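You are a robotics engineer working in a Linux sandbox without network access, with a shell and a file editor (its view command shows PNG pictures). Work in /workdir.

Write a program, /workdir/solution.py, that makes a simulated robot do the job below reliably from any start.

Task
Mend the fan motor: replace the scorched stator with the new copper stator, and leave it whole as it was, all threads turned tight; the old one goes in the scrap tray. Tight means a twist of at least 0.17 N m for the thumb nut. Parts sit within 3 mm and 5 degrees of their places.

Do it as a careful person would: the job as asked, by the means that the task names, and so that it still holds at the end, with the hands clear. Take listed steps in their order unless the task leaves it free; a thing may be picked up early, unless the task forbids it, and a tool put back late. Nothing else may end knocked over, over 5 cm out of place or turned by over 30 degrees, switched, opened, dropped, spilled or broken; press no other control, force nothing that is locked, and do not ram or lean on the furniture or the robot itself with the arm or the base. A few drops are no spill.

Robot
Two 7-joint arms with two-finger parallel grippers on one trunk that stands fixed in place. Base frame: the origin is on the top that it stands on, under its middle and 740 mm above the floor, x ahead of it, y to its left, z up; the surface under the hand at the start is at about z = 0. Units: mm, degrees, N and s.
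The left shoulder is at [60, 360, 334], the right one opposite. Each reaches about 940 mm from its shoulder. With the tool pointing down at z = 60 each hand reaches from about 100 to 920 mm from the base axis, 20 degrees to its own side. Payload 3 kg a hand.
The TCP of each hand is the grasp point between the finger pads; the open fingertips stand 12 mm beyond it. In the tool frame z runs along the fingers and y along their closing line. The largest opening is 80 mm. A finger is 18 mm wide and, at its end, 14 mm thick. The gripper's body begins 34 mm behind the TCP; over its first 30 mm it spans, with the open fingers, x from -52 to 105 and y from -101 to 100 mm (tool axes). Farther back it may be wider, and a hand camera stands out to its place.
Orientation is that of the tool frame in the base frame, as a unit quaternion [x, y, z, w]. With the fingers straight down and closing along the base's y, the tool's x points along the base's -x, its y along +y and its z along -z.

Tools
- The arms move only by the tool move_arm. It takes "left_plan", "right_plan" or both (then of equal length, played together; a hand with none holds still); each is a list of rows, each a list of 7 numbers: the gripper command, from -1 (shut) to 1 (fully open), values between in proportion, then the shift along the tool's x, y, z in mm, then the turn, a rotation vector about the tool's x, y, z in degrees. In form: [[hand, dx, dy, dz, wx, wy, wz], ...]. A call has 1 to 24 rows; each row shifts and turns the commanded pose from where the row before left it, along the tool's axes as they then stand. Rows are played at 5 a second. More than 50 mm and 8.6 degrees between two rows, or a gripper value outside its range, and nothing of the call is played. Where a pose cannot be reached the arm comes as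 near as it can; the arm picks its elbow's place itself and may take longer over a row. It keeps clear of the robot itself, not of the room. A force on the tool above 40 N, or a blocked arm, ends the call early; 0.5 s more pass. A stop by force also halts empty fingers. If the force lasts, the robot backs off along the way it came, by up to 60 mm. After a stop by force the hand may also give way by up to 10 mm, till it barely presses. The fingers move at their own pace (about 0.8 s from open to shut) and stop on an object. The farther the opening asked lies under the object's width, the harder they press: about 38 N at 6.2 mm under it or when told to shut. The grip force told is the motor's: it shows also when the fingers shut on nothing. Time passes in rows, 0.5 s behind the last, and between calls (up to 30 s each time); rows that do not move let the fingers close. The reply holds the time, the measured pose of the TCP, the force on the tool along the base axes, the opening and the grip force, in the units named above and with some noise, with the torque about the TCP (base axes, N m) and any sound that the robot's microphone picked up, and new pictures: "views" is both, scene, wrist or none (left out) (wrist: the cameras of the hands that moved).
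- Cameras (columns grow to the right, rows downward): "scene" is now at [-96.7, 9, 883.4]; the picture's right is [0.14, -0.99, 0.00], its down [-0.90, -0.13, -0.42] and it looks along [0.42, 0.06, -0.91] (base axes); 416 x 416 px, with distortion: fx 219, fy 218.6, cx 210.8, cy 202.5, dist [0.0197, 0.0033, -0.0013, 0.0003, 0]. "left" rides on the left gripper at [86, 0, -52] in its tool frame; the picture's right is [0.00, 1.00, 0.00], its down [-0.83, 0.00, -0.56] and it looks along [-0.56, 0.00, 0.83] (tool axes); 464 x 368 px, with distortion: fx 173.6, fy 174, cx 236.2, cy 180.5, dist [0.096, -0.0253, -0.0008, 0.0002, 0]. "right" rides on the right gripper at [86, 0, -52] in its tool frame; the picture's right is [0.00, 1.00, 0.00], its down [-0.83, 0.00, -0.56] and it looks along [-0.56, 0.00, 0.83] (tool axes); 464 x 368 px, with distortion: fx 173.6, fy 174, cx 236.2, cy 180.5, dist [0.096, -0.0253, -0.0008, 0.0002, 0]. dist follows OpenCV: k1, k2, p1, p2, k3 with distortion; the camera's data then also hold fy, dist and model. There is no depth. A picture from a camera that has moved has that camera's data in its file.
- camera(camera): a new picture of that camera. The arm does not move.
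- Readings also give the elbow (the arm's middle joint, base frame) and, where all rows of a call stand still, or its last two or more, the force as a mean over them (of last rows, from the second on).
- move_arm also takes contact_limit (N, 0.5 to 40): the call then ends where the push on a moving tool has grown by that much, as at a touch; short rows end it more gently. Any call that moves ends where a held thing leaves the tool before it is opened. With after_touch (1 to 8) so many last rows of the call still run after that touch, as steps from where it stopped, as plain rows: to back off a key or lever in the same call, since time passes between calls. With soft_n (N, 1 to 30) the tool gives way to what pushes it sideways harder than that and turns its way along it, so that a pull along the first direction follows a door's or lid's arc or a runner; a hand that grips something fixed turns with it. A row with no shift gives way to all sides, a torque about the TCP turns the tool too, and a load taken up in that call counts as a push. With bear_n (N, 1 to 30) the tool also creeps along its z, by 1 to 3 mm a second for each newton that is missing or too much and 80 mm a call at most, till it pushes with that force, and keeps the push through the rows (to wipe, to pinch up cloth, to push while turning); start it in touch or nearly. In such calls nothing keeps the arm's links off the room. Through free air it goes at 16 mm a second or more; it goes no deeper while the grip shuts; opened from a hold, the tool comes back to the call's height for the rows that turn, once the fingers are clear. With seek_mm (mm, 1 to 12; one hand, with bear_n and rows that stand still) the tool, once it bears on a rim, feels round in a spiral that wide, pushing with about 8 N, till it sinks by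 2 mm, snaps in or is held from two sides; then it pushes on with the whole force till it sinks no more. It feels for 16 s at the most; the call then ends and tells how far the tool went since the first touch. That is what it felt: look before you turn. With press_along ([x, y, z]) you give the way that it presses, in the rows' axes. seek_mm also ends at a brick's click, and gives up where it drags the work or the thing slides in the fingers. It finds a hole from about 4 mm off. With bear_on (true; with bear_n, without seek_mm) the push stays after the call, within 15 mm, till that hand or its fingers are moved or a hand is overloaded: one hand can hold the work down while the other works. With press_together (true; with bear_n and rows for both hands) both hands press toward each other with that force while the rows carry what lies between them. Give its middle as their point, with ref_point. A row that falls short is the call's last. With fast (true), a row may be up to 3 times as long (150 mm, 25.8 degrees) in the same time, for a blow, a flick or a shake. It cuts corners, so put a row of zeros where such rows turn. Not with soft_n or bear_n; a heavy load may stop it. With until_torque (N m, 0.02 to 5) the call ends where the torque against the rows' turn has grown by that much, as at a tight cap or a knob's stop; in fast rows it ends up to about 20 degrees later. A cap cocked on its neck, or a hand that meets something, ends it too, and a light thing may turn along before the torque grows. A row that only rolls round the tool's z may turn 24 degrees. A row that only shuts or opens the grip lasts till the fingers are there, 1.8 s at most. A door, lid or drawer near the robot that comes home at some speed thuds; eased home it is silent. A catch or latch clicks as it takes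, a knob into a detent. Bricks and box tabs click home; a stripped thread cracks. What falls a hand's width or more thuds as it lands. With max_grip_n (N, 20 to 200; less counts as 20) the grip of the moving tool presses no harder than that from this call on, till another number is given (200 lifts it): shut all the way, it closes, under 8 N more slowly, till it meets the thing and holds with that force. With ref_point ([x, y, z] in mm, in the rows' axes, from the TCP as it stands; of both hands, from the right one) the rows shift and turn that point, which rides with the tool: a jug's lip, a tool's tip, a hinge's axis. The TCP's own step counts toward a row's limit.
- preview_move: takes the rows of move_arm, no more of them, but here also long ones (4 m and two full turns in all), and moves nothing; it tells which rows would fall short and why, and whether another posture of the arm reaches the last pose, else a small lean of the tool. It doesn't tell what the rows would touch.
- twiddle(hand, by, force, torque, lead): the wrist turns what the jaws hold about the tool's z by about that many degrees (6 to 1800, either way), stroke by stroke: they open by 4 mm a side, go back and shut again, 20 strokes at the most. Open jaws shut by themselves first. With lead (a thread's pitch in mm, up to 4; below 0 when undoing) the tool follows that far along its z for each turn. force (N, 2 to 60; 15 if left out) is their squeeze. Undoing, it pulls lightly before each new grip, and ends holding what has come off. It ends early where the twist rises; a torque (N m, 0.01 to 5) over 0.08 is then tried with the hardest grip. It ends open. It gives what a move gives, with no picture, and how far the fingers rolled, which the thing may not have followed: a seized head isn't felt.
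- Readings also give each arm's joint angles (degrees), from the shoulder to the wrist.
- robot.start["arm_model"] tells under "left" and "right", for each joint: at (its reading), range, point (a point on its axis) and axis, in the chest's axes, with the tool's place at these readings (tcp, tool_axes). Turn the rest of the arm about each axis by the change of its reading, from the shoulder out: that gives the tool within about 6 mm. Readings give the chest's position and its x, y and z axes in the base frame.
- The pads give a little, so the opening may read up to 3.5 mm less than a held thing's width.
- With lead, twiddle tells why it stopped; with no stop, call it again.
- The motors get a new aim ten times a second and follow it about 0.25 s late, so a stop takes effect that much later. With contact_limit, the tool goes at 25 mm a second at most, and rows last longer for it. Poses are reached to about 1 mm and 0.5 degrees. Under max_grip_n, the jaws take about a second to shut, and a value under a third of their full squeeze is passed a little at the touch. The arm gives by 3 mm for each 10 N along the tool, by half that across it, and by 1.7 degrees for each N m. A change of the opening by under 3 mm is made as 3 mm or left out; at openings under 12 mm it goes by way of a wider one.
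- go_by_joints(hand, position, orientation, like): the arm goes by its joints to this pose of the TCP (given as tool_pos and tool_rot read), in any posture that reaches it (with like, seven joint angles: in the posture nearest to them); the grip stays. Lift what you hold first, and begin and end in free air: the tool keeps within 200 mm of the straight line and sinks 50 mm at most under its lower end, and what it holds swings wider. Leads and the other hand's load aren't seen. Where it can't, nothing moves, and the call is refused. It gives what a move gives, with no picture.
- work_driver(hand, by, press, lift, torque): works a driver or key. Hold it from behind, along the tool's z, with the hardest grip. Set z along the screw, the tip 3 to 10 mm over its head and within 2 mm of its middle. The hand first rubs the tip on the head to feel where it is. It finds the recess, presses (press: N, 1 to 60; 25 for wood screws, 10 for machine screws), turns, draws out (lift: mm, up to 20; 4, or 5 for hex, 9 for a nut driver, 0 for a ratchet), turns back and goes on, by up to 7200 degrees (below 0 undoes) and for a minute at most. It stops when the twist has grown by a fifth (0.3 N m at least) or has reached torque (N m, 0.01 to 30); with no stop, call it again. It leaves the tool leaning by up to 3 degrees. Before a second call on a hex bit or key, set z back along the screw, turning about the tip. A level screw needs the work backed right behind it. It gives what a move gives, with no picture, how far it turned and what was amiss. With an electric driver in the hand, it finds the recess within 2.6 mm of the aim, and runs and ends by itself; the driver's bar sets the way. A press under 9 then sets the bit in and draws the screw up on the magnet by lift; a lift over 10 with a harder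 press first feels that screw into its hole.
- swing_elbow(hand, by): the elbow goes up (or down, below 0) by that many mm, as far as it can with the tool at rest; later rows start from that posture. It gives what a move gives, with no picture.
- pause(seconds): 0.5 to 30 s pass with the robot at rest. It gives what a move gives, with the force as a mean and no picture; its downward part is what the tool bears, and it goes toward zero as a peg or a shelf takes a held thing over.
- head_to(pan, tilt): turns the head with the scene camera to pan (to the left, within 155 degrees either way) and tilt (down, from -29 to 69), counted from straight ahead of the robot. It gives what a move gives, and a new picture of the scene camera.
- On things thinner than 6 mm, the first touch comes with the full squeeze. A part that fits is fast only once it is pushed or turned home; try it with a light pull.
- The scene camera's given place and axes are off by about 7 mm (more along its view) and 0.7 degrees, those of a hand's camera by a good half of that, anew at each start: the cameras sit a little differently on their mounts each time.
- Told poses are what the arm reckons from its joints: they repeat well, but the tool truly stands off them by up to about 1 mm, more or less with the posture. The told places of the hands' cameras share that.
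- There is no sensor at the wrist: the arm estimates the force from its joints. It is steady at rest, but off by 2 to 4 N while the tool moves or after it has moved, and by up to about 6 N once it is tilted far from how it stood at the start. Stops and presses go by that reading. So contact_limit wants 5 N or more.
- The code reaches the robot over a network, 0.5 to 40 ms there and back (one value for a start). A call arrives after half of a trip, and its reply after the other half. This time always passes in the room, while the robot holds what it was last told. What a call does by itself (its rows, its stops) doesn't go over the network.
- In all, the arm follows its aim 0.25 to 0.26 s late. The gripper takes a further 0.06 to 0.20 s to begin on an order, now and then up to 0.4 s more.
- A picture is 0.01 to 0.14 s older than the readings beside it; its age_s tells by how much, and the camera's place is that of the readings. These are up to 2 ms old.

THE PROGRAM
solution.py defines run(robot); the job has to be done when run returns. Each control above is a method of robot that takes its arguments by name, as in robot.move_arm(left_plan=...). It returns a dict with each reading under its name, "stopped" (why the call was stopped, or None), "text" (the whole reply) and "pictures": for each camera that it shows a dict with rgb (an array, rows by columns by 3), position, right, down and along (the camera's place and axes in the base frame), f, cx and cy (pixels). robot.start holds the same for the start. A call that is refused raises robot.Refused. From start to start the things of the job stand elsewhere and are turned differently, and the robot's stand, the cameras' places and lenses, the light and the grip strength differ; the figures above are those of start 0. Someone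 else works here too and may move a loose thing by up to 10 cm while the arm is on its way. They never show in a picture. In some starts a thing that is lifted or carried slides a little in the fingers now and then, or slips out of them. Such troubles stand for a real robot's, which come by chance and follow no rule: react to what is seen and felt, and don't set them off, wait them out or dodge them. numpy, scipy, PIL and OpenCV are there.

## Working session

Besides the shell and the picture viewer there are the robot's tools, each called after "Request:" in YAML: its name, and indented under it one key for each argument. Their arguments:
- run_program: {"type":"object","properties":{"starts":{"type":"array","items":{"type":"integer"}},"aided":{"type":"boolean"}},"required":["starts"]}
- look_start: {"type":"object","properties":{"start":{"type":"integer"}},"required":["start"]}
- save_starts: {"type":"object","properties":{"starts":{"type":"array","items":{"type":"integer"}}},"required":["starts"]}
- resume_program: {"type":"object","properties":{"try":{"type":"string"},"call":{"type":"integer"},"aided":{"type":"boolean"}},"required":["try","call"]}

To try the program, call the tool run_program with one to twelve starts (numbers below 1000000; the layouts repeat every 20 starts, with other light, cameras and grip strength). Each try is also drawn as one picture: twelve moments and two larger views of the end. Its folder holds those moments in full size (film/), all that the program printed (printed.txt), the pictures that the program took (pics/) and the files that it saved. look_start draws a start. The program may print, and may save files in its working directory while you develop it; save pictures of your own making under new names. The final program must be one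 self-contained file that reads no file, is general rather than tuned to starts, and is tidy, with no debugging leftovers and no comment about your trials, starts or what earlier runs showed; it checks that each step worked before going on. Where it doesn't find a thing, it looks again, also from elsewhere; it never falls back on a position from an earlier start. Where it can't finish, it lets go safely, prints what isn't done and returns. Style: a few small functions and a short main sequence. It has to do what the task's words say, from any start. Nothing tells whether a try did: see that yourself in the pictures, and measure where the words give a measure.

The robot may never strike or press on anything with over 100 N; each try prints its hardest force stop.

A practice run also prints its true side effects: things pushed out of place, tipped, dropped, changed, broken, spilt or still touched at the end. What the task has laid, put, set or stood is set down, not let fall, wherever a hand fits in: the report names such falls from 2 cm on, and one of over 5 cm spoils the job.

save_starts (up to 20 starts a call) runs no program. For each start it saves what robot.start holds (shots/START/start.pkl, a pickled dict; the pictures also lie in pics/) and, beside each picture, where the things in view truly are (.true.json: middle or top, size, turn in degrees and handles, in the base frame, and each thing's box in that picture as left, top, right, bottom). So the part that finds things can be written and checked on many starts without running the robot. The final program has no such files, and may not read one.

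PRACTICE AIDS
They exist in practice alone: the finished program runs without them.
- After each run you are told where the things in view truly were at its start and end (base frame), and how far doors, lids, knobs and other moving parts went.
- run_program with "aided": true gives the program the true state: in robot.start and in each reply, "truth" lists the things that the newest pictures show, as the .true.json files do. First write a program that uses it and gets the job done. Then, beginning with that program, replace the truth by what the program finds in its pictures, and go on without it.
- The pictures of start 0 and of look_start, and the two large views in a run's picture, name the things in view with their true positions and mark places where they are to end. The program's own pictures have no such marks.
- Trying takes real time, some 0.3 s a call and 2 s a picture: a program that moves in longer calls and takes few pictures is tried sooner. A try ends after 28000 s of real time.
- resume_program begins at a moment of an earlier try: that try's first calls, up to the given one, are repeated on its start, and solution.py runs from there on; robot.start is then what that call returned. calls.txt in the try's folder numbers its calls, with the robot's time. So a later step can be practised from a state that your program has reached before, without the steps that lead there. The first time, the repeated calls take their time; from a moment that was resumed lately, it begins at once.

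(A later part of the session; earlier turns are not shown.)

```bash
cd /workdir && cat src/d_bench.py
```

```text
# ------------------------------------------------------------------ the bench: what is where, and the ways round it

MIDDLE = np.array([270.0, 0.0])
MAST = (disc(116, 0, 55), Prism(152, 60, 8, 0, 110), Prism(112, 52, 15, 0, 460, -46))  # it turns with the head
SHOULDERS = (disc(200, 0, 460, 60, 360), disc(200, 0, 460, 60, -360))
BOUNDS = (Prism(70, 1400, 1, 0, 460, 685), Prism(800, 40, 1, 0, 460, 330, 680))  # the hands keep this side of the walls
TALL = 450.0  # a hand cannot pass over what is taller, and is parked when it is higher
CRUISE = 150.0  # at this height an empty hand passes over all the parts
ALOFT = 190.0  # and at this one also over a tall part that has got caught on the motor
HEAD_POSES = ((0, 65), (35, 62), (-35, 62), (15, 52), (-15, 52))
SEEN = 0.33  # the least agreement of edges at which a thing counts as seen
FAINT = 0.2  # the same, right where it was expected
SURE = {"grey": 0.3, "copper": 0.35, "black": 0.4, "brass": 0.5}  # the least likeness for a part that was lost


class Bench:
    def __init__(self, robot):
        self.robot, self.hands = robot, [Hand(robot, "right"), Hand(robot, "left")]
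        self.leaflet, self.tray = Thing("leaflet", LEAFLET), Thing("scrap tray", TRAY)
        self.motor, self.block = Thing("motor", BASE), Thing("rotor block", BLOCK)
        self.new = Thing("new stator", STATOR)
        self.old = Thing("scorched stator", SCORCHED, self.motor, frame(z=27))
        self.rotor = Thing("rotor", ROTOR, self.motor, frame(z=18))
        self.collar = Thing("collar", COLLAR, self.rotor, frame(z=59))
        self.bracket = Thing("bracket", BRACKET, self.motor, frame(z=58.3))
        self.nuts = [Thing("thumb nut", NUT, self.motor, frame(x, 0, NUT_SEAT)) for x in STUDS]
        self.parts = [self.new, self.old, self.rotor, self.collar, self.bracket, *self.nuts]
        self.things = [self.leaflet, self.tray, self.motor, self.block, *self.parts]
        self.clutter, self.pan, self.pushed, self.home = np.zeros((0, 3)), 0, {}, None

    @property
    def hand(self):
        """The hand that does the work at the motor."""
        return self.hands[0]

    def other(self, hand):
        return self.hands[hand is self.hand]

    def hand_for(self, place, margin=0):
        return self.hands[int(self.hand.ease(place) < min(margin, self.hands[1].ease(place)))]

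    def seats(self, part):
        """The hosts, and the places on them, into which a part fits."""
        return {ROTOR.shape: [(self.motor, frame(z=18)), (self.block, frame(z=2))],
                COLLAR.shape: [(self.rotor, frame(z=z)) for z in range(59, 102, 3)],
                STATOR.shape: [(self.motor, frame(z=27))], BRACKET.shape: [(self.motor, frame(z=58.5))],
                NUT.shape: [(self.motor, frame(x, 0, z)) for x in STUDS for z in np.linspace(NUT_SEAT, NUT_FREE, 4)],
                }.get(part.kind.shape, [])

    def standing(self, but=None):
        return [thing for thing in self.things if not (thing.host or thing.lost or thing is but)]

    def clouds(self, but=None):
        """Points all over the things and the robot's own body, each lot with how well its place is known."""
        return [(self.clutter, 1.0), (apply(frame(yaw=self.pan), skin(MAST)), 8.0), (skin(SHOULDERS + BOUNDS), 8.0),
                *((thing.skin(), 1.5 if thing is self.motor else 1.0) for thing in self.standing(but))]

    def heights(self, margin=0, but=None):
        """How high all that reaches over the table's cells, widened by a margin."""
        reliefs = [cv2.dilate(relief(points), kernel(margin / trust)) for points, trust in self.clouds(but)]
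        return np.max(reliefs, axis=0)

    def view(self, hand, thing):
        """A hand's picture in which all that may stand before a thing is masked."""
        view = hand.view()
        for other in self.standing(thing) + hand.riders:
            if other is not thing and norm(other.pose[:2, 3] - view.eye[:2]) < norm(thing.pose[:2, 3] - view.eye[:2]):
                view.hide_thing(other)
            elif other is not thing and other in hand.riders:
                view.hide_thing(other)
        return view


def least_height(heights, points, stance):
    """How high a hand must be over the place of a stance, and whether something too tall is in its way there."""
    placed = apply(frame(*stance), points)
    below = heights[cells(placed)]
    return stance[2] + 11 + (below * (below < TALL) - placed[:, 2]).max(), below.max() >= TALL


def clearances(bench, stances, opening, but):
    """How much room a hand has to all sides at each of the stances, and on its last way there."""
    points = np.vstack([np.c_[points, np.full(len(points), trust)] for points, trust in bench.clouds(but)])
    points = points[norm(points[:, :3] - np.mean(stances, axis=0)[:3], axis=1) < 330]
    room = []
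    for stance in stances:
        shape = [prism._replace(z1=prism.z1 + 25) for prism in fingers(opening) + body(stance)]
        local = apply(inv(frame(*stance)), points[:, :3])
        near = (local[:, 2] > -45) & (norm(local[:, :2], axis=1) < np.minimum(100 + 8 * np.abs(local[:, 2] + 10), 150))
        room.append(np.min(gaps(shape, local[near]) * points[near, 3], initial=36))
    return np.maximum(room, 0)


def choose(bench, hand, poses, opening, but, costs=0):
    """Of the hand's poses that would do, the index and stance of the one with most room and least turning."""
    stances = np.array([as_stance(pose, hand.easy_yaw(pose[:3, 3])) for pose in poses])
    rolls = np.array([abs(stance[3] - hand.easy_yaw(stance)) for stance in stances])
    room = clearances(bench, stances, opening, but)
    merit = -120 / (room + 1) - costs - 0.02 * np.abs(stances[:, 3] - hand.aim[3]) - 0.1 * np.maximum(rolls - 90, 0)
    merit[(room < 2.5) | (rolls > ROLL)] = -np.inf
    merit += 0.3 * np.minimum(hand.ease(stances) - 15, 0) - 60 * hand.doubt(stances) - 2 * hand.strain(stances)
    for _ in range(min(np.isfinite(merit).sum(), 60)):
        best = np.argmax(merit)
        if hand.reaches(stances[best]):
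            return best, stances[best]
        merit -= 30 * kinship(stances, stances[best])
        merit[best] = -np.inf
    raise OutOfReach(f"the {hand.side} hand has no room at {stances[0, :2].round()}")


def ready(hand):
    return np.r_[MIDDLE, 400.0, hand.easy_yaw(MIDDLE), 0, 0]


def routes(start, goal, slant):
    """Straight and bent ways between two stances, in short steps, that turn the hand evenly, late or early."""
    middle, round_about = (start + goal)[:3] / 2, [90 * frame(yaw=slant + yaw)[:3, 0] for yaw in range(0, 360, 45)]
    places = [middle + (bend, 0, 0) for bend in (0, 70, 140)]
    if norm((goal - start)[:2]) > 50:
        places += [end[:3] + offset for end in (start, goal) for offset in round_about]
    for place in places:
        for share in (0.5, 0, 1) if np.abs(goal - start)[3:].max() > 20 else (0.5,):
            corner = np.r_[place, start[3:] + share * (goal - start)[3:]]
            legs = [np.linspace(a, b, 2 + int(max(norm((b - a)[:2]) / 14, np.abs(b - a)[3:].max() / 7)))
                    for a, b in ((start, corner), (corner, goal))]
            yield np.vstack([legs[0], legs[1][1:]])


def glide(bench, hand, goal):
    """Goes to a stance, keeping as low as the things on the way allow."""
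    heights, points = np.maximum(bench.heights(12), 10), hand.skin(hand.jaws or hand.opening, [hand.aim, goal])
    floor, options = max(min(hand.aim[2], goal[2]), 0 if hand.riders else CRUISE), []
    for way in routes(hand.aim, goal, as_stance(bench.motor.pose)[3]):
        least, blocked = np.array([least_height(heights, points, stance) for stance in way]).T
        way[:, 2] = maximum_filter1d(np.maximum(least, floor), 3)
        cramped = hand.ease(way).min() < min(hand.ease(way[[0, -1]]).min(), 0) - 5
        effort = len(way) + (way[:, 2] - floor).sum() / 20 + hand.strain(way).sum()
        options.append((effort + 100 * cramped + 200 * blocked.sum(), way))
    way = min(options, key=lambda option: option[0])[1]
    if way[0, 2] > hand.aim[2] + 2:
        hand.go(way[0], step=20.0)
    hand.go(*way[1:], goal, step=25.0)


def unwind(bench, hand):
    """Brings an arm back into its plain posture, high over the things and well away from the robot's body."""
    place = next(place for place in np.linspace(hand.aim[:2], MIDDLE, 9) if hand.elbow_room(place) > 55)
    above = hand.within_reach(np.r_[place, max(hand.aim[2], 220.0), hand.aim[3], 0, 0])
    with suppress(OutOfReach):
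        glide(bench, hand, above)
    with suppress(OutOfReach):
        hand.swing(above)


def travel(bench, hand, goal):
    if hand.twist > 42:
        unwind(bench, hand)
    glide(bench, hand, goal)
    if hand.twist > (55 if hand.riders else 25) and not leans(goal) and hand.doubt(goal) < 0.5:
        unwind(bench, hand)
        glide(bench, hand, goal)


def stand_back(hand):
    """Swings a raised hand up and out to its own side, with the shoulder's narrow side towards the work."""
    place = np.array([468.0, 469.0 * hand.sign, 744.0])
    hand.swing(np.r_[place, hand.easy_yaw(place), 0, 0], shoulder=75.0)


def park(bench, hand):
    if hand.aim[2] < TALL:
        travel(bench, hand, ready(hand))
        stand_back(hand)


def free_spots(bench, radius, hands):
    """Places on the table, with room all round, that the hands reach; the best first."""
    low, high = (distances(bench.heights() > top) for top in (1, 45))
    ease = np.min([hand.ease(TABLE) for hand in hands], axis=0)
    merit = (3 * np.minimum(low - radius, 40) + 1.5 * np.minimum(high, 120)
             + np.minimum(6 * ease, np.minimum(ease / 2 + 20, 70))
             - 0.25 * norm(TABLE[..., :2] - bench.motor.pose[:2, 3], axis=-1))
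    merit[(TABLE[..., 0] < 90) | (TABLE[..., 0] > 500)] = -np.inf
    for _ in range(6):
        place = TABLE[np.unravel_index(merit.argmax(), merit.shape)]
        yield frame(*place)
        merit[norm(TABLE - place, axis=-1) < 90] = -np.inf


# ------------------------------------------------------------------ finding things

def head_view(bench, pan, tilt):
    bench.pan = pan
    return View(bench.robot.head_to(pan=pan, tilt=tilt)["pictures"]["scene"])


def face_away(bench):
    """Turns the head so that the plate at the mast's foot points away from the motor."""
    head_view(bench, -45 if bench.motor.pose[1, 3] > 0 else 45, 62)


def pick_out(view, thing, near, others=()):
    """Looks for a thing anywhere in a picture; tells whether it was seen."""
    for other in others:
        view.hide_thing(other, 0)
    pose = detect(view, thing, near)
    if pose is not None:
        thing.local = pose
    return pose is not None


def survey(bench):
    """Finds the things on the table with the head's camera, and notes what else stands there."""
    for hand in bench.hands:
        hand.go(np.r_[hand.aim[:2], max(hand.aim[2], 400.0), hand.aim[3:]])
        stand_back(hand)
    for hand in bench.hands:
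        if hand.joints[0] < 40:  # the shoulder has not turned; coming from the middle, it does
            hand.swing(ready(hand))
            stand_back(hand)
    missing = bench.standing()
    for pan, tilt in HEAD_POSES:
        view = head_view(bench, pan, tilt)
        for thing in bench.standing():
            if thing in missing and pick_out(view, thing, MIDDLE):
                missing.remove(thing)
            if thing not in missing:
                view.hide_thing(thing)
        if not missing:
            clutter = cv2.morphologyEx(view.from_above(view.colours[..., 1] > 0.35, 20.0), cv2.MORPH_OPEN, kernel(4))
            bench.clutter = np.vstack([TABLE[clutter > 0] + (0, 0, z) for z in (10, 25, 40)])
            bench.hands.sort(key=lambda hand: -min(hand.ease(t.pose[:3, 3]) for t in (bench.motor, bench.block)))
            return face_away(bench)
    raise Setback("I do not see the " + " or the ".join(thing.name for thing in missing))


def spot(view, thing, slack=STANDING):
    """Looks for a thing where it was and then round there; tells whether it was seen."""
    found = []
    for reach, spread in ((6, 2), (40, 1600 / thing.radius)):
        guess = search(view, thing, thing.grounded(thing.pose), reach, min(spread, thing.kind.period / 2))
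        pose, fit = refine([view], thing, guess, slack)
        moved = norm((pose - thing.pose)[:2, 3])
        if fit > (FAINT if moved < 3 else SEEN):
            found.append((fit - 0.1 * (moved > 10), pose if fit > SEEN else thing.local))
        if fit > 0.5 and moved < 4:
            break
    if found:
        thing.local = max(found, key=lambda entry: entry[0])[1]
    return bool(found)


def overlooks(bench, hand, place, wishes):
    """Those stances above a place (a roll from the easy yaw, and a shift in the hand's frame) that have room."""
    stances = [as_stance(frame(*place, hand.easy_yaw(place) + roll) @ frame(*shift), hand.easy_yaw(place))
               for roll, *shift in wishes]
    room = clearances(bench, stances, hand.opening, None)
    return [stance for stance, margin in zip(stances, room) if margin >= 20 and hand.ease(stance) > -20]


def vantages(bench, hand, place, count):
    """Stances from which a hand's camera sees a place: one from right above, the others from all round."""
    wishes, chosen = list(product(range(-120, 121, 30), (-20, 50), (-60, 0, 60), (0,))), []
    height = ALOFT if bench.rotor.lost or bench.bracket.lost else np.clip(place[2] + 85, CRUISE, ALOFT)
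    stances = overlooks(bench, hand, np.r_[place[:2], height], wishes)
    eyes = np.array([(frame(*stance) @ frame(-86))[:2, 3] - place[:2] for stance in stances])
    for _ in range(min(count, len(stances))):
        apart = np.min([norm(eyes - eyes[k], axis=1) for k in chosen], axis=0) if chosen else 0
        chosen.append(np.argmax(apart - 0.7 * norm(eyes, axis=1) - 200 * hand.doubt(np.array(stances))))
    return sorted((stances[k] for k in set(chosen)), key=lambda stance: stance[3])


def tour(bench, hand, stances):
    """Brings a hand to one stance after the other, or as near as it gets."""
    for stance in stances:
        with suppress(OutOfReach):
            travel(bench, hand, stance)
        yield stance


def calibrate(bench, hand):
    """Learns how a hand's camera truly sits, from pictures of one thing taken from several sides."""
    wishes = ((-120, 0, 0, 50), (-60, 0, -50, 70), (0, 60, 0, 45), (60, 0, 50, 70), (120, 0, 0, 50))
    rounds = {thing: overlooks(bench, hand, np.r_[thing.middle[:2], max(thing.skin()[:, 2].max(), 90.0)], wishes)
              for thing in (bench.motor, bench.block, bench.tray)}
    thing, views, sightings = max(rounds, key=lambda thing: min(len(rounds[thing]), 4)), [], []
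    for _ in tour(bench, hand, rounds[thing]):
        view = bench.view(hand, thing)
        if spot(view, thing, LOOSE):
            views.append(view)
            sightings.append(view.sighting(thing, thing.pose, 1.2))
            thing.local = thing.grounded(frame(*as_stance(thing.pose)[:4]))
    if len(views) < 3:
        raise Setback(f"the {hand.side} hand's camera does not show the {thing.name} well")
    for _ in range(2):
        start = thing.grounded(thing.pose)
        thing.local, step = solve(sightings, start, frame(*start[:3, 3]), STANDING, MOUNT)
        hand.mount = hand.mount @ nudge(step)
        for view in views:
            view.mount = hand.mount
        sightings = [view.sighting(thing, refine([view], thing, thing.pose, LOOSE)[0], 1.2) for view in views]
    hand.calibrated = True


def hunt(bench, hand, thing):
    """Looks for a big thing that is not where it was: from above with the hand, then with the head."""
    near, others = thing.pose[:2, 3], bench.standing(thing)
    for _ in tour(bench, hand, vantages(bench, hand, np.r_[near, 90.0], 3)):
        if pick_out(hand.view(), thing, near, others + hand.riders):
            return
    park(bench, hand)
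    found = any(pick_out(head_view(bench, *pose), thing, near, others) for pose in HEAD_POSES)
    face_away(bench)
    hand.swing(ready(hand))
    if not found:
        raise Setback(f"I do not find the {thing.name}")


def look_at(bench, hand, thing):
    """Looks at a thing from where the hand is; tells whether it is still about where it was taken to be."""
    before = thing.pose
    if not spot(bench.view(hand, thing), thing):
        hand.barred.append(hand.aim)
        hand.feel(raised(hand.aim, 20), step=5.0)
        if thing in bench.parts:
            thing.lose()
            raise Setback(f"the {thing.name} is not where it was")
        hunt(bench, hand, thing)
        return False
    change = as_step(inv(before) @ thing.pose)
    return norm(change[:3]) < 6 and norm(change[3:]) < 5


def inspect(bench, hand, thing, height=0.0):
    for _ in tour(bench, hand, vantages(bench, hand, np.r_[thing.middle[:2], height], 1)):
        look_at(bench, hand, thing)


def employ(bench, hand):
    """Gets the other hand out of the way; a hand that is new to the work first has a close look at its things."""
    park(bench, bench.other(hand))
    if hand.aim[2] > TALL:
        hand.swing(ready(hand))
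    if not hand.calibrated:
        calibrate(bench, hand)
        for thing in (bench.motor, bench.block, bench.new, bench.tray):
            if thing in bench.standing() and bench.hand_for(thing.middle) is hand:
                inspect(bench, hand, thing, thing.skin()[:, 2].max() - 30)
    return hand


def look_round(bench, place, sought):
    """Pictures of a place from several sides, with all that is known accounted for."""
    hand, views = employ(bench, bench.hand_for(place, 60)), []
    hand.grip(80.0)
    for _ in tour(bench, hand, vantages(bench, hand, place, 4)):
        views.append(hand.view())
        views[-1].account_for(bench.standing(), sought)
    return views


def find(bench, part):
    """Looks for a lost part, first about its last place and then all over the table, and closely where it may be."""
    last, seats = part.middle, bench.seats(part)
    places = sorted(product((110, 280, 450), range(-340, 341, 170), (20,)), key=lambda place: norm(last - place))
    likely = [bench.rotor.middle] * (part is bench.collar) + [last, bench.motor.middle + (0, 0, 50)]
    for place in np.array(likely + places):
        views, host, local, surety = [], None, None, -1.0
        for spread in (70, 25):
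            if not views or norm((part.middle - place)[:2]) > 30:
                views += look_round(bench, part.middle if views else place, part)
            if len(views) > 1:
                near = (place if local is None else part.middle)[:2]
                host, local, fit = locate(views, part, cv2.erode(bench.heights(), np.ones((2, 2))), near, spread, seats)
                part.local = host.pose @ local if host else local
                surety = fit - (0.3 if host else SURE[part.kind.colour])
            if surety < -0.08:
                break
        if surety > 0:
            part.lost = False
            return part.rest_on(host, local)
    part.local = frame(*last)
    raise Setback(f"I do not find the {part.name}")
```

```bash
cd /workdir && cat src/e_job.py
```

```text
# ------------------------------------------------------------------ taking and putting

HELD = (0.15, 0.15, 5, 0.1, 4, 0.1)  # how far a held part may slide in the fingers
SLIDES = np.mgrid[:1, :1, -14:15.0].reshape(3, -1).T  # the shifts at which a held part is looked for
SLIPS = np.mgrid[-6:7:1.5, :1, -30:8:1.2].reshape(3, -1).T  # the same, if it has all but slipped out
HEAVIEST = 12.0  # N; more than any one part weighs, and less than the motor
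TRIES = 8


def turns(period):
    return [frame(yaw=yaw) for yaw in range(0, 360, period or 15)]


def hover(bench, hand, stance, opening, least):
    """The stance above the given one at which the hand and its load are clear of all that stands below."""
    clear = least_height(bench.heights(12), hand.skin(opening, stance), stance)[0]
    return raised(stance, max(least, clear - stance[2]))


def approach(bench, hand, part, grips, opening, but):
    """Brings the open fingers round a part in one of the grips, following it if it has been moved."""
    for _ in range(TRIES):
        index, stance = choose(bench, hand, [part.pose @ grip for grip in grips], opening, but)
        hand.grip(opening)
        travel(bench, hand, hover(bench, hand, stance, opening, 50))
        if not look_at(bench, hand, part.root):
            continue
        stance = as_stance(part.pose @ grips[index], stance[3])
        hand.go(raised(stance, 35))
        blocked = hand.feel(stance, step=4.0)
        if look_at(bench, hand, part.root) and not blocked:
            hand.go(as_stance(part.pose @ grips[index], stance[3]))
            return
        hand.feel(raised(hand.aim, 30), step=5.0)
    raise Setback(f"I cannot get at the {part.name}")


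def seen_in_hand(view, hand, part, swings=(0,), slides=SLIDES):
    """A part's pose between the fingers, in the hand's frame, as a picture shows it, and how well that fits."""
    poses = [hand.pose @ frame(pitch=swing) @ inv(hand.pose) @ part.pose for swing in swings]
    pose, fit = refine([view], part, best_of(view, part, poses, slides @ hand.pose[:3, :3].T), HELD, hand.pose)
    return inv(hand.pose) @ pose, fit


def shut_on(hand, part, grip, leeway=3.5):
    """Shuts the fingers, and makes sure that they have met the part."""
    opening = hand.jaws
    hand.grip(0, max_grip_n=200)
    if abs(hand.opening - grip.width) > leeway:
        hand.grip(opening)
        part.lose()
        raise Setback(f"the fingers did not close on the {part.name}")
    hand.hold = grip if abs(hand.opening - grip.width) <= 3.5 else grip._replace(width=hand.opening)


def take_hold(hand, part):
    """Notes that the shut fingers hold a part, which they have squared up, and how it looks there."""
    local = inv(hand.hold.pose)
    local[::2, 3] = (inv(hand.pose) @ part.pose)[::2, 3]
    part.rest_on(hand, local)
    hand.seen = seen_in_hand(hand.view(), hand, part)[0]


def check_hold(hand, part):
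    """Takes account of it if a part has slid or swung out of its usual grip."""
    if hand.hold is not part.kind.grip:
        return
    view, points = hand.view(), skin(part.kind.shape)
    near, far = seen_in_hand(view, hand, part), seen_in_hand(view, hand, part, range(-24, 25, 4), SLIPS)
    seen, fit = far if far[1] > near[1] + 0.15 else near
    blur = 2.6 if part.kind.colour == "brass" else 1.2
    if (fit > max(SEEN, view.fit(part, hand.pose @ hand.seen) + 0.1)
            and np.abs(apply(seen, points) - apply(hand.seen, points)).max() > blur):
        part.local, hand.seen = seen @ inv(hand.seen) @ part.local, seen


def usual_grips(bench, part):
    period = 180 if part.host is bench.motor and part.kind.period else part.kind.period
    return [turn @ part.kind.grip.pose for turn in turns(period)], min(part.kind.grip.width + 22.0, 80.0)


def take(bench, hand, part):
    try:
        approach(bench, employ(bench, hand), part, *usual_grips(bench, part), part.root)
    except OutOfReach:
        if not part.host:  # some other grip may get it to a better place
            turn_up(bench, part)
        raise
    shut_on(hand, part, part.kind.grip)
    take_hold(hand, part)
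    lift_out(bench, hand)


def lift_out(bench, hand):
    """Lifts what a hand holds clear, unless it sticks so fast that the motor comes up with it."""
    start = hand.aim
    hand.go(raised(start, 10), step=8.0)
    if hand.load > HEAVIEST and not leans(start):
        hand.go(start, step=4.0)
        hand.abandon("sticks fast")
    hand.go(hover(bench, hand, hand.aim, hand.opening, 0), step=8.0)
    check_hold(hand, hand.riders[0])


def line_up(bench, hand, part, host, seats):
    """Holds a part right above one of its seats on a host; returns that seat and the hand's stance there."""
    def stance_at(seat):
        return (host.pose if host else np.eye(4)) @ seat @ inv(part.local)

    for _ in range(TRIES):
        index, stance = choose(bench, hand, [stance_at(seat) for seat in seats], hand.opening + 12, host)
        lookout = as_stance(frame(*stance) @ frame(35 * bool(host)), stance[3])
        if clearances(bench, [raised(lookout, 40)], hand.opening, host)[0] < 8:
            lookout = stance
        lookout[2] = max(hover(bench, hand, place, hand.opening, 15)[2] for place in (lookout, stance))
        travel(bench, hand, lookout)
        if not host or look_at(bench, hand, host):
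            check_hold(hand, part)
            stance = as_stance(stance_at(seats[index]), stance[3])
            hand.go(np.r_[stance[:2], hand.aim[2], stance[3:]], hover(bench, hand, stance, hand.opening, 15), step=12.0)
            return seats[index], stance
    raise Setback(f"I cannot bring the {part.name} to its place")


def lower(hand, stance, seek):
    """Lowers a held part till it stands, feeling for its hole if it stops short; tells whether it is down."""
    hand.feel(raised(stance, -5))
    if seek and hand.stance[2] > stance[2] + 1.8:
        hand.play([np.zeros(6)] * 4, hand.aim, bear_n=10, seek_mm=4)
        hand.feel(np.r_[hand.aim[:2], stance[2] - 5, hand.aim[3:]])
    return hand.stance[2] < stance[2] + (1.8 if seek else 14) and norm((hand.stance - stance)[:2]) < 8


def put(bench, hand, part, host, seats):
    for _ in range(2):
        seat, stance = line_up(bench, hand, part, host, seats)
        if lower(hand, stance, host in (bench.motor, bench.block)):
            break
        lift_out(bench, hand)
    else:
        raise Setback(f"the {part.name} does not go into its place")
    part.rest_on(host, seat)
    hand.grip(min(hand.hold.width + 12.0, 80.0))
    hand.go(hover(bench, hand, hand.aim, hand.opening, 45), step=15.0)
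    if hand.hold is part.kind.grip:
        look_at(bench, hand, part.root)
    else:
        part.lose()


def best_rest(part, local, width):
    """The most upright pose in which a hand that holds a part like this can put it on the table, if any."""
    for tilt in sorted(range(-180, 181, 3), key=abs):
        pitch = wrap(tilt - np.degrees(np.arctan2(local[0, 2], local[2, 2])))
        if abs(pitch) < LEAN and np.abs(np.subtract(part.kind.tilts, abs(tilt))).min() <= part.kind.sway:
            rest = frame(pitch=pitch) @ local
            rest = part.grounded(frame(*-apply(rest, middle_of(part.kind.shape))) @ rest)
            gap = ground_gap(rest @ inv(local), width)
            if gap >= -0.15 * part.kind.sway:
                return frame(z=max(-gap, 0)) @ rest
    return None


def set_aside(bench, hand, part, hands):
    rest = best_rest(part, part.local, hand.hold.width)
    if rest is None:
        raise Setback(f"I cannot put the {part.name} down as I hold it")
    for place in free_spots(bench, part.radius + 40 * (hand.hold is not part.kind.grip), hands):
        with suppress(OutOfReach):
            put(bench, hand, part, None, [place @ turn @ rest for turn in turns(0)])
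        if part.host is not hand:
            return
    raise Setback(f"I find no place for the {part.name}")


def fetch(bench, hand, part):
    """Gets a part into a hand, by way of the other hand and the table if it lies out of reach."""
    other = bench.other(hand)
    if astray(bench, part):
        if bench.bracket.host is bench.motor and norm((part.middle - bench.motor.middle)[:2]) < 200:
            budge(bench, lambda places: np.minimum(norm(places[:, :2, 3] - part.middle[:2], axis=1), 260)
                  + 3 * np.minimum(spare_room(bench, places), 10))
        part.lose()
        raise Setback(f"I cannot get at the {part.name}")
    if part.host is not hand:
        if hand.ease(part.middle) < min(0, other.ease(part.middle)):
            take(bench, other, part)
            set_aside(bench, other, part, bench.hands)
        take(bench, hand, part)


def set_down(bench, hand):
    """Leaves a hand empty and open."""
    for part in list(hand.riders):
        if hand.hold is ROTOR.grip and not bench.block.riders:
            put(bench, hand, part, bench.block, [frame(z=2) @ turn for turn in turns(0)])
        else:
            set_aside(bench, hand, part, [hand])
    hand.grip(hand.jaws or min(hand.opening + 12.0, 80.0))


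def drag(bench, hand, thing, place, yaws):
    """Takes hold of a big thing, from one of several sides, and draws it over the table to another place."""
    grip, opening = thing.kind.grip, min(thing.kind.grip.width + 16.0, 80.0)
    grips = np.array([frame(yaw=yaw) @ grip.pose for yaw in yaws])
    room = np.min([clearances(bench, [as_stance(pose) for pose in frame(*back) @ place @ grips], opening, thing)
                   for back in np.outer((0, 0.3, 0.6), (thing.pose - place)[:3, 3])], axis=0)
    approach(bench, employ(bench, hand), thing, grips[room >= min(room.max() - 5, 20)], opening, thing)
    shut_on(hand, thing, grip)
    held = inv(hand.pose) @ thing.pose
    goal = as_stance(place @ inv(held), hand.aim[3])
    try:
        hand.go(raised(hand.aim, 6), raised(goal, 6), goal, step=4.0)
    finally:
        thing.local = thing.grounded(frame(*as_stance(hand.pose @ held)[:4]))
    hand.grip(opening)
    hand.go(raised(hand.aim, 45), step=15.0)
    look_at(bench, hand, thing)


def spare_room(bench, places):
    """How much more room than it needs the hand has at the studs, with the motor at each of the places."""
    studs = apply(places, np.outer(STUDS, (1, 0, 0)))
    tall = distances(bench.heights(but=bench.motor) > 130)
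    return np.minimum(tall[cells(studs)] - 110, bench.hand.ease(studs) - 10).min(-1)


def budge(bench, merit):
    """Draws the motor, by its bracket, along a free way to a place of much merit that is not crowded or far off."""
    motor, heights = bench.motor, bench.heights(5, bench.motor)
    bench.home = motor.pose if bench.home is None else bench.home
    start, places = rigid(motor.pose[:3, 3], bench.home[:3, :3]), [motor.pose]
    for way in turns(6):
        places += takewhile(lambda place: heights[cells(apply(place, skin(BASE.shape, 8.0)))].max() < 1,
                            (frame(*length * way[:3, 0]) @ start for length in range(20, 260, 10)))
    spots = np.array(places)[:, :3, 3]
    best = np.argmax(merit(np.array(places)) + np.minimum(distances(heights > 1)[cells(spots)], 130)
                     - 0.2 * norm(spots - spots[0], axis=1))
    if best:
        drag(bench, bench.hand, motor, places[best], [yaw for yaw in range(0, 360, 15) if abs(wrap(yaw, 180)) < 65])


def make_room(bench):
    """Draws the motor clear if it stands too near something tall for the hand to work at it."""
    employ(bench, bench.hand)
    if spare_room(bench, bench.motor.pose) < 0:
        budge(bench, lambda places: np.minimum(spare_room(bench, places), 60))


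def put_back(bench):
    """Draws the motor back to its place, if it had to be moved."""
    def away():
        change = as_stance(inv(bench.home) @ bench.motor.pose)
        return norm(change[:2]) > 35 or abs(wrap(change[3], 180)) > 22

    if bench.home is not None and away():
        budge(bench, lambda places: -3 * np.maximum(norm((places - bench.home)[:, :2, 3], axis=1), 20))
        if away():
            raise Setback("the motor is not back in its place")


# ------------------------------------------------------------------ when a part has fallen

SHIFTS = ((0, 0), (0, 5), (0, 8), (-4, 5), (4, 5), (-4, 8), (4, 8), (-7, 8), (7, 8))  # from a pinch to the hand


def odd_grips(part):
    """All grips on a part as it lies: each with the hand's pose, and a cost for how upright it can then be put down."""
    points = apply(inv(part.pose), part.skin())
    for pinch, lean, shift in product(part.kind.pinches, range(0, 360, 5), SHIFTS):
        grip = Grip(pinch.pose @ frame(pitch=lean) @ frame(shift[0], 0, shift[1]), pinch.width)
        poses = [pose for pose in part.pose @ np.array(turns(part.kind.period)) @ grip.pose
                 if tilt_of(pose) < LEAN and abs(pose[2, 1]) < 0.65 and ground_gap(pose, grip.width + 14) > 1]
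        hand = PALM + fingers(grip.width + 6) + fingers(grip.width + 14)
        if poses and gaps(hand, apply(inv(grip.pose), points)).min() > 2:
            rest = best_rest(part, inv(grip.pose), grip.width)
            for pose in poses * (rest is not None):
                leaning = max(tilt_of(pose), tilt_of(rest @ grip.pose))
                yield grip, pose, tilt_of(rest) + 0.2 * leaning + 0.3 * norm(shift) + 30 * abs(pose[2, 1])


def best_grip(bench, hand, part):
    """The cost, grip and stance that suit a part best as it lies, if there is room for any."""
    options, choices = list(odd_grips(part)), []
    for width in {grip.width for grip, _, _ in options}:
        grips, poses, costs = zip(*(option for option in options if option[0].width == width))
        with suppress(Setback):
            index, stance = choose(bench, hand, poses, width + 14, part, np.array(costs))
            choices.append((costs[index], grips[index], stance))
    return min(choices, key=lambda choice: choice[0], default=None)


def slide_round(bench, hand, part, grip, stance):
    """Brings the open fingers round a fallen part, along their own direction."""
    before = as_stance(frame(*stance) @ frame(z=25), stance[3])
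    hand.grip(grip.width + 14.0)
    travel(bench, hand, hover(bench, hand, before, hand.opening, 10))
    if hand.feel(before, step=4.0) or hand.feel(stance, step=3.0):
        hand.barred.append(stance)
        hand.feel(as_stance(hand.pose @ frame(z=25), stance[3]), step=4.0)
        part.lose()
        raise Setback(f"something is in the way at the {part.name}")
    hand.go(stance)


def turn_up(bench, part):
    """Picks a part up as it lies and puts it in a free place, upright or nearer to it; tells whether it could."""
    hand, small, pose = employ(bench, bench.hand_for(part.middle)), part.kind in (NUT, COLLAR), part.pose
    choice = best_grip(bench, hand, part)
    if small and not choice:  # to get it out of a corner, any pinch will do
        part.local = frame(*part.middle[:2], part.skin()[:, 2].min())
        choice = best_grip(bench, hand, part)
    if not choice:
        part.local = pose
        return False
    cost, grip, stance = choice
    if cost > 60:  # it will not stand yet, so it is to be put down facing another way
        hand.barred.append(stance)
    slide_round(bench, hand, part, grip, stance)
    shut_on(hand, part, grip, 11 if small else 3.5)
    take_hold(hand, part)
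    lift_out(bench, hand)
    if part is bench.rotor and cost < 60 and hand.ease(bench.block.middle) > 0:
        put(bench, hand, part, bench.block, [frame(z=2) @ turn for turn in turns(0)])
    else:
        set_aside(bench, hand, part, [hand])
    return True


def astray(bench, part):
    """Whether a part lies neither in a seat nor upright on the table with room for the usual grip."""
    if part.host:
        return False
    grips, opening = usual_grips(bench, part)
    return (tilt_of(part.pose) > 5 or part.pose[2, 3] + bench.heights(but=part)[cells(part.middle)] > 6
            or clearances(bench, [as_stance(part.pose @ grip) for grip in grips], opening, part).max() < 6)


def check_pushed(bench, place):
    """Looks whether a fall has pushed the big things near it, and notes where those belong that went far."""
    for thing in (bench.motor, bench.block, bench.tray):
        if norm((thing.middle - place)[:2]) < thing.radius + 100 and not thing.lost:
            before = thing.pose
            inspect(bench, employ(bench, bench.hand_for(thing.middle)), thing, place[2])
            change = as_stance(inv(before) @ thing.pose)
            if thing is not bench.motor and (norm(change[:2]) > 30 or abs(wrap(change[3], 90)) > 18):
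                bench.pushed.setdefault(thing, before)


def tidy(bench):
    """Finds what is lost, stands up the fallen parts that a hand gets at, and puts back what they pushed away."""
    for _ in range(TRIES):
        for thing in bench.things:
            if thing.lost:
                find(bench, thing)
        fallen = sorted((part for part in bench.parts if astray(bench, part)), key=lambda part: -part.middle[2])
        if not any(turn_up(bench, part) for part in fallen):
            break
    for thing in [thing for thing in bench.pushed if not thing.riders]:
        home = bench.pushed.pop(thing)
        home = spun(home, 90 * round(as_stance(inv(home) @ thing.pose)[3] / 90))
        drag(bench, bench.hand_for(thing.middle), thing, home, range(0, 360, 90))


def recover(bench):
    """Frees the hands after a setback, and looks what a fall may have done."""
    for hand in sorted(bench.hands, key=lambda hand: hand.aim[2]):
        set_down(bench, hand)
        park(bench, hand)
    for thing in [thing for thing in bench.things if thing.lost][:1]:
        check_pushed(bench, thing.middle)


def persist(step, bench, *arguments):
    """Tries a step again after a setback, unless there have been too many or the same keeps coming."""
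    setbacks = []
    while True:
        try:
            if setbacks:
                recover(bench)
            tidy(bench)
            return step(bench, *arguments)
        except Setback as setback:
            setbacks.append(str(setback))
            if len(setbacks) == 2 * TRIES or setbacks.count(str(setback)) == TRIES / 2:
                raise
            print(f"Trying again: {setback}.")


# ------------------------------------------------------------------ the steps with the loose parts

def stow(bench, part):
    fetch(bench, bench.hand, part)
    set_aside(bench, bench.hand, part, [bench.hand])


def install(bench, part, host, height, period):
    fetch(bench, bench.hand, part)
    put(bench, bench.hand, part, host, [frame(z=height) @ turn for turn in turns(period)])
    if part is not bench.collar and refine([bench.hand.view()], part, part.pose, SEATED)[1] < FAINT:
        part.lose()
        raise Setback(f"the {part.name} does not sit in its place")


def scrap(bench, part):
    hand = bench.hand_for(bench.tray.middle)
    fetch(bench, hand, part)
    put(bench, hand, part, bench.tray, [frame(z=4) @ turn for turn in turns(0)])


def fit_collar(bench):
    """Slides the collar on to the rotor's shaft, if it has come off."""
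    if bench.collar.host is not bench.rotor:
        install(bench, bench.collar, bench.motor, 85.0, 180)
    bench.collar.rest_on(bench.rotor, frame(z=59))


# ------------------------------------------------------------------ the thumb nuts

PITCH = 1.0
NUT_CLEAR = 34.0
RESISTS = 0.22  # N m; somewhat more than a tight nut has to hold
MOST_TURNING = 360 * ((NUT_FREE - NUT_SEAT) / PITCH + 3)


def stroke_range(bench, hand, nut_pose):
    """The lowest and highest yaw of the longest free roll of a hand on a nut."""
    place = (nut_pose @ NUT.grip.pose)[:3, 3]
    yaws = hand.easy_yaw(place) + np.arange(-ROLL + 5, ROLL - 4, 5)
    free = clearances(bench, [np.r_[place, yaw, 0, 0] for yaw in yaws], NUT_CLEAR, bench.motor) >= 8
    runs = np.flatnonzero(np.diff(np.r_[0, free, 0])).reshape(-1, 2) - (0, 1)
    if not len(runs) or np.ptp(runs, axis=1).max() < 6:
        raise Setback("there is no room to turn the nut")
    low, high = yaws[runs[np.ptp(runs, axis=1).argmax()]]
    spare = max(0, high - low - 235) / 2
    return low + spare, high - spare


def reach_nut(bench, nut, end):
    """Brings the open fingers round a nut on its stud, at one end of their stroke; returns both ends."""
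    ends = stroke_range(bench, employ(bench, bench.hand), nut.pose)
    grip = frame(yaw=ends[end] - as_stance(nut.pose)[3]) @ NUT.grip.pose
    approach(bench, bench.hand, nut, [grip], NUT_CLEAR, bench.motor)
    return ends


def turn_nut(hand, nut, yaw, **options):
    """Turns a gripped nut along its thread, towards a yaw of the hand."""
    before = hand.aim[3]
    hand.go(hand.aim + (0, 0, PITCH * (yaw - before) / 360, yaw - before, 0, 0), **options)
    height = np.clip(nut.local[2, 3] + PITCH * (hand.stance[3] - before) / 360, NUT_SEAT, NUT_FREE)
    nut.local = frame(*nut.local[:2, 3], height)


def stroke(hand, nut, start, end):
    """Grips a nut anew and turns it, though only a little way against resistance; returns how far."""
    aim, last_bit = np.r_[(nut.pose @ NUT.grip.pose)[:3, 3], start, 0, 0], 10 * np.sign(end - start)
    hand.grip(NUT_CLEAR)
    hand.go(aim)
    shut_on(hand, nut, NUT.grip)
    pulled = hand.stance - aim
    turn_nut(hand, nut, end - last_bit, until_torque=RESISTS)
    turn_nut(hand, nut, hand.aim[3] + last_bit)
    # The nut draws the hand to where its stud truly is.
    nut.root.local = frame(*0.35 * (pulled + hand.stance - aim)[:2]) @ nut.root.local
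    return abs(hand.stance[3] - start)


def comes_free(hand, nut):
    """Tries a gripped nut with a light pull; tells whether it has come away in the fingers."""
    if not hand.go(raised(hand.aim, 5), step=1.5, contact_limit=TOUCH):
        nut.rest_on(None, hand.pose @ inv(NUT.grip.pose))
        take_hold(hand, nut)
    return nut.host is hand


def unscrew(bench, nut):
    hand, turned = bench.hand, 0.0
    low, high = reach_nut(bench, nut, 0)
    while turned < MOST_TURNING:
        turned += max(stroke(hand, nut, low, high), 25)
        if nut.local[2, 3] >= NUT_FREE and comes_free(hand, nut):
            return lift_out(bench, hand)
    hand.grip(NUT_CLEAR)
    raise Setback("the thumb nut does not come off")


def take_off(bench, nut):
    if nut.host is bench.motor:
        make_room(bench)
        unscrew(bench, nut)
    stow(bench, nut)


def start_thread(bench, nut):
    taken = [other.local[0, 3] for other in bench.nuts if other.host is bench.motor]
    hand, tip = bench.hand, frame(next(x for x in STUDS if x not in taken), 0, NUT_FREE)
    fetch(bench, hand, nut)
    low, high = stroke_range(bench, hand, bench.motor.pose @ tip)
    stance = line_up(bench, hand, nut, bench.motor, [tip @ frame(yaw=high - as_stance(bench.motor.pose)[3])])[1]
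    if lower(hand, stance, False):
        nut.rest_on(bench.motor, tip)
        turn_nut(hand, nut, low, bear_n=4)
        if not comes_free(hand, nut):
            hand.grip(NUT_CLEAR)
            return hand.go(raised(hand.aim, 30), step=15.0)
    lift_out(bench, hand)
    raise Setback("the thumb nut does not take on its thread")


def tighten(bench, nut):
    """Turns a nut down till it has resisted hard in several strokes in a row; tells whether it has."""
    hand, turned, signs = bench.hand, 0.0, 0
    low, high = reach_nut(bench, nut, 1)
    while turned < MOST_TURNING and signs < 3:
        went = stroke(hand, nut, high, high - 18 if signs else low)
        turned, loaded = turned + max(went, 25), hand.torque
        hand.grip(NUT_CLEAR)
        signs = signs + 2 if loaded - hand.torque > RESISTS else signs + 1 if went < 15 else 0
    return signs >= 3


def screw_on(bench, nut):
    hand = bench.hand
    make_room(bench)
    if nut.host is not bench.motor:
        start_thread(bench, nut)
    tight = tighten(bench, nut)
    spot(bench.view(hand, bench.motor), bench.motor)
    height = (inv(bench.motor.pose) @ hand.pose @ seen_in_hand(hand.view(), hand, nut)[0])[2, 3]
    hand.go(raised(hand.aim, 40), step=15.0)
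    if height > NUT_SEAT + 3:
        unscrew(bench, nut)
        raise Setback("the thumb nut has not run down its thread")
    if not tight:
        raise Setback("the thumb nut does not get tight")


# ------------------------------------------------------------------ the job

def stand_down(bench, hand):
    """Sets down what a hand still holds, in a free place or else where it is, and parks the hand."""
    with suppress(Setback):
        set_down(bench, hand)
    with suppress(Setback):
        for part in list(hand.riders):
            hand.feel(raised(hand.aim, -part.skin()[:, 2].min()))
            part.lose()
            set_down(bench, hand)
        park(bench, hand)


def run(robot):
    bench = Bench(robot)
    motor, nuts = bench.motor, bench.nuts
    steps = [*(("take a thumb nut off", take_off, nut) for nut in nuts),
             ("take the bracket off", stow, bench.bracket),
             ("stand the rotor in its block", install, bench.rotor, bench.block, 2.0, 0),
             ("scrap the scorched stator", scrap, bench.old),
             ("fit the new stator", install, bench.new, motor, 27.0, 180),
             ("fit the rotor", install, bench.rotor, motor, 18.0, 0),
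             ("fit the collar", fit_collar),
             ("fit the bracket", install, bench.bracket, motor, 58.8, 180),
             *(("screw a thumb nut on tight", screw_on, nut) for nut in nuts),
             ("put the motor back in its place", put_back)]
    try:
        survey(bench)
        while steps:
            persist(steps[0][1], bench, *steps[0][2:])
            del steps[0]
    except Setback as setback:
        print(f"Giving up: {setback}. Not done: {'; '.join(step[0] for step in steps)}.")
    for hand in sorted(bench.hands, key=lambda hand: hand.aim[2]):
        stand_down(bench, hand)
```

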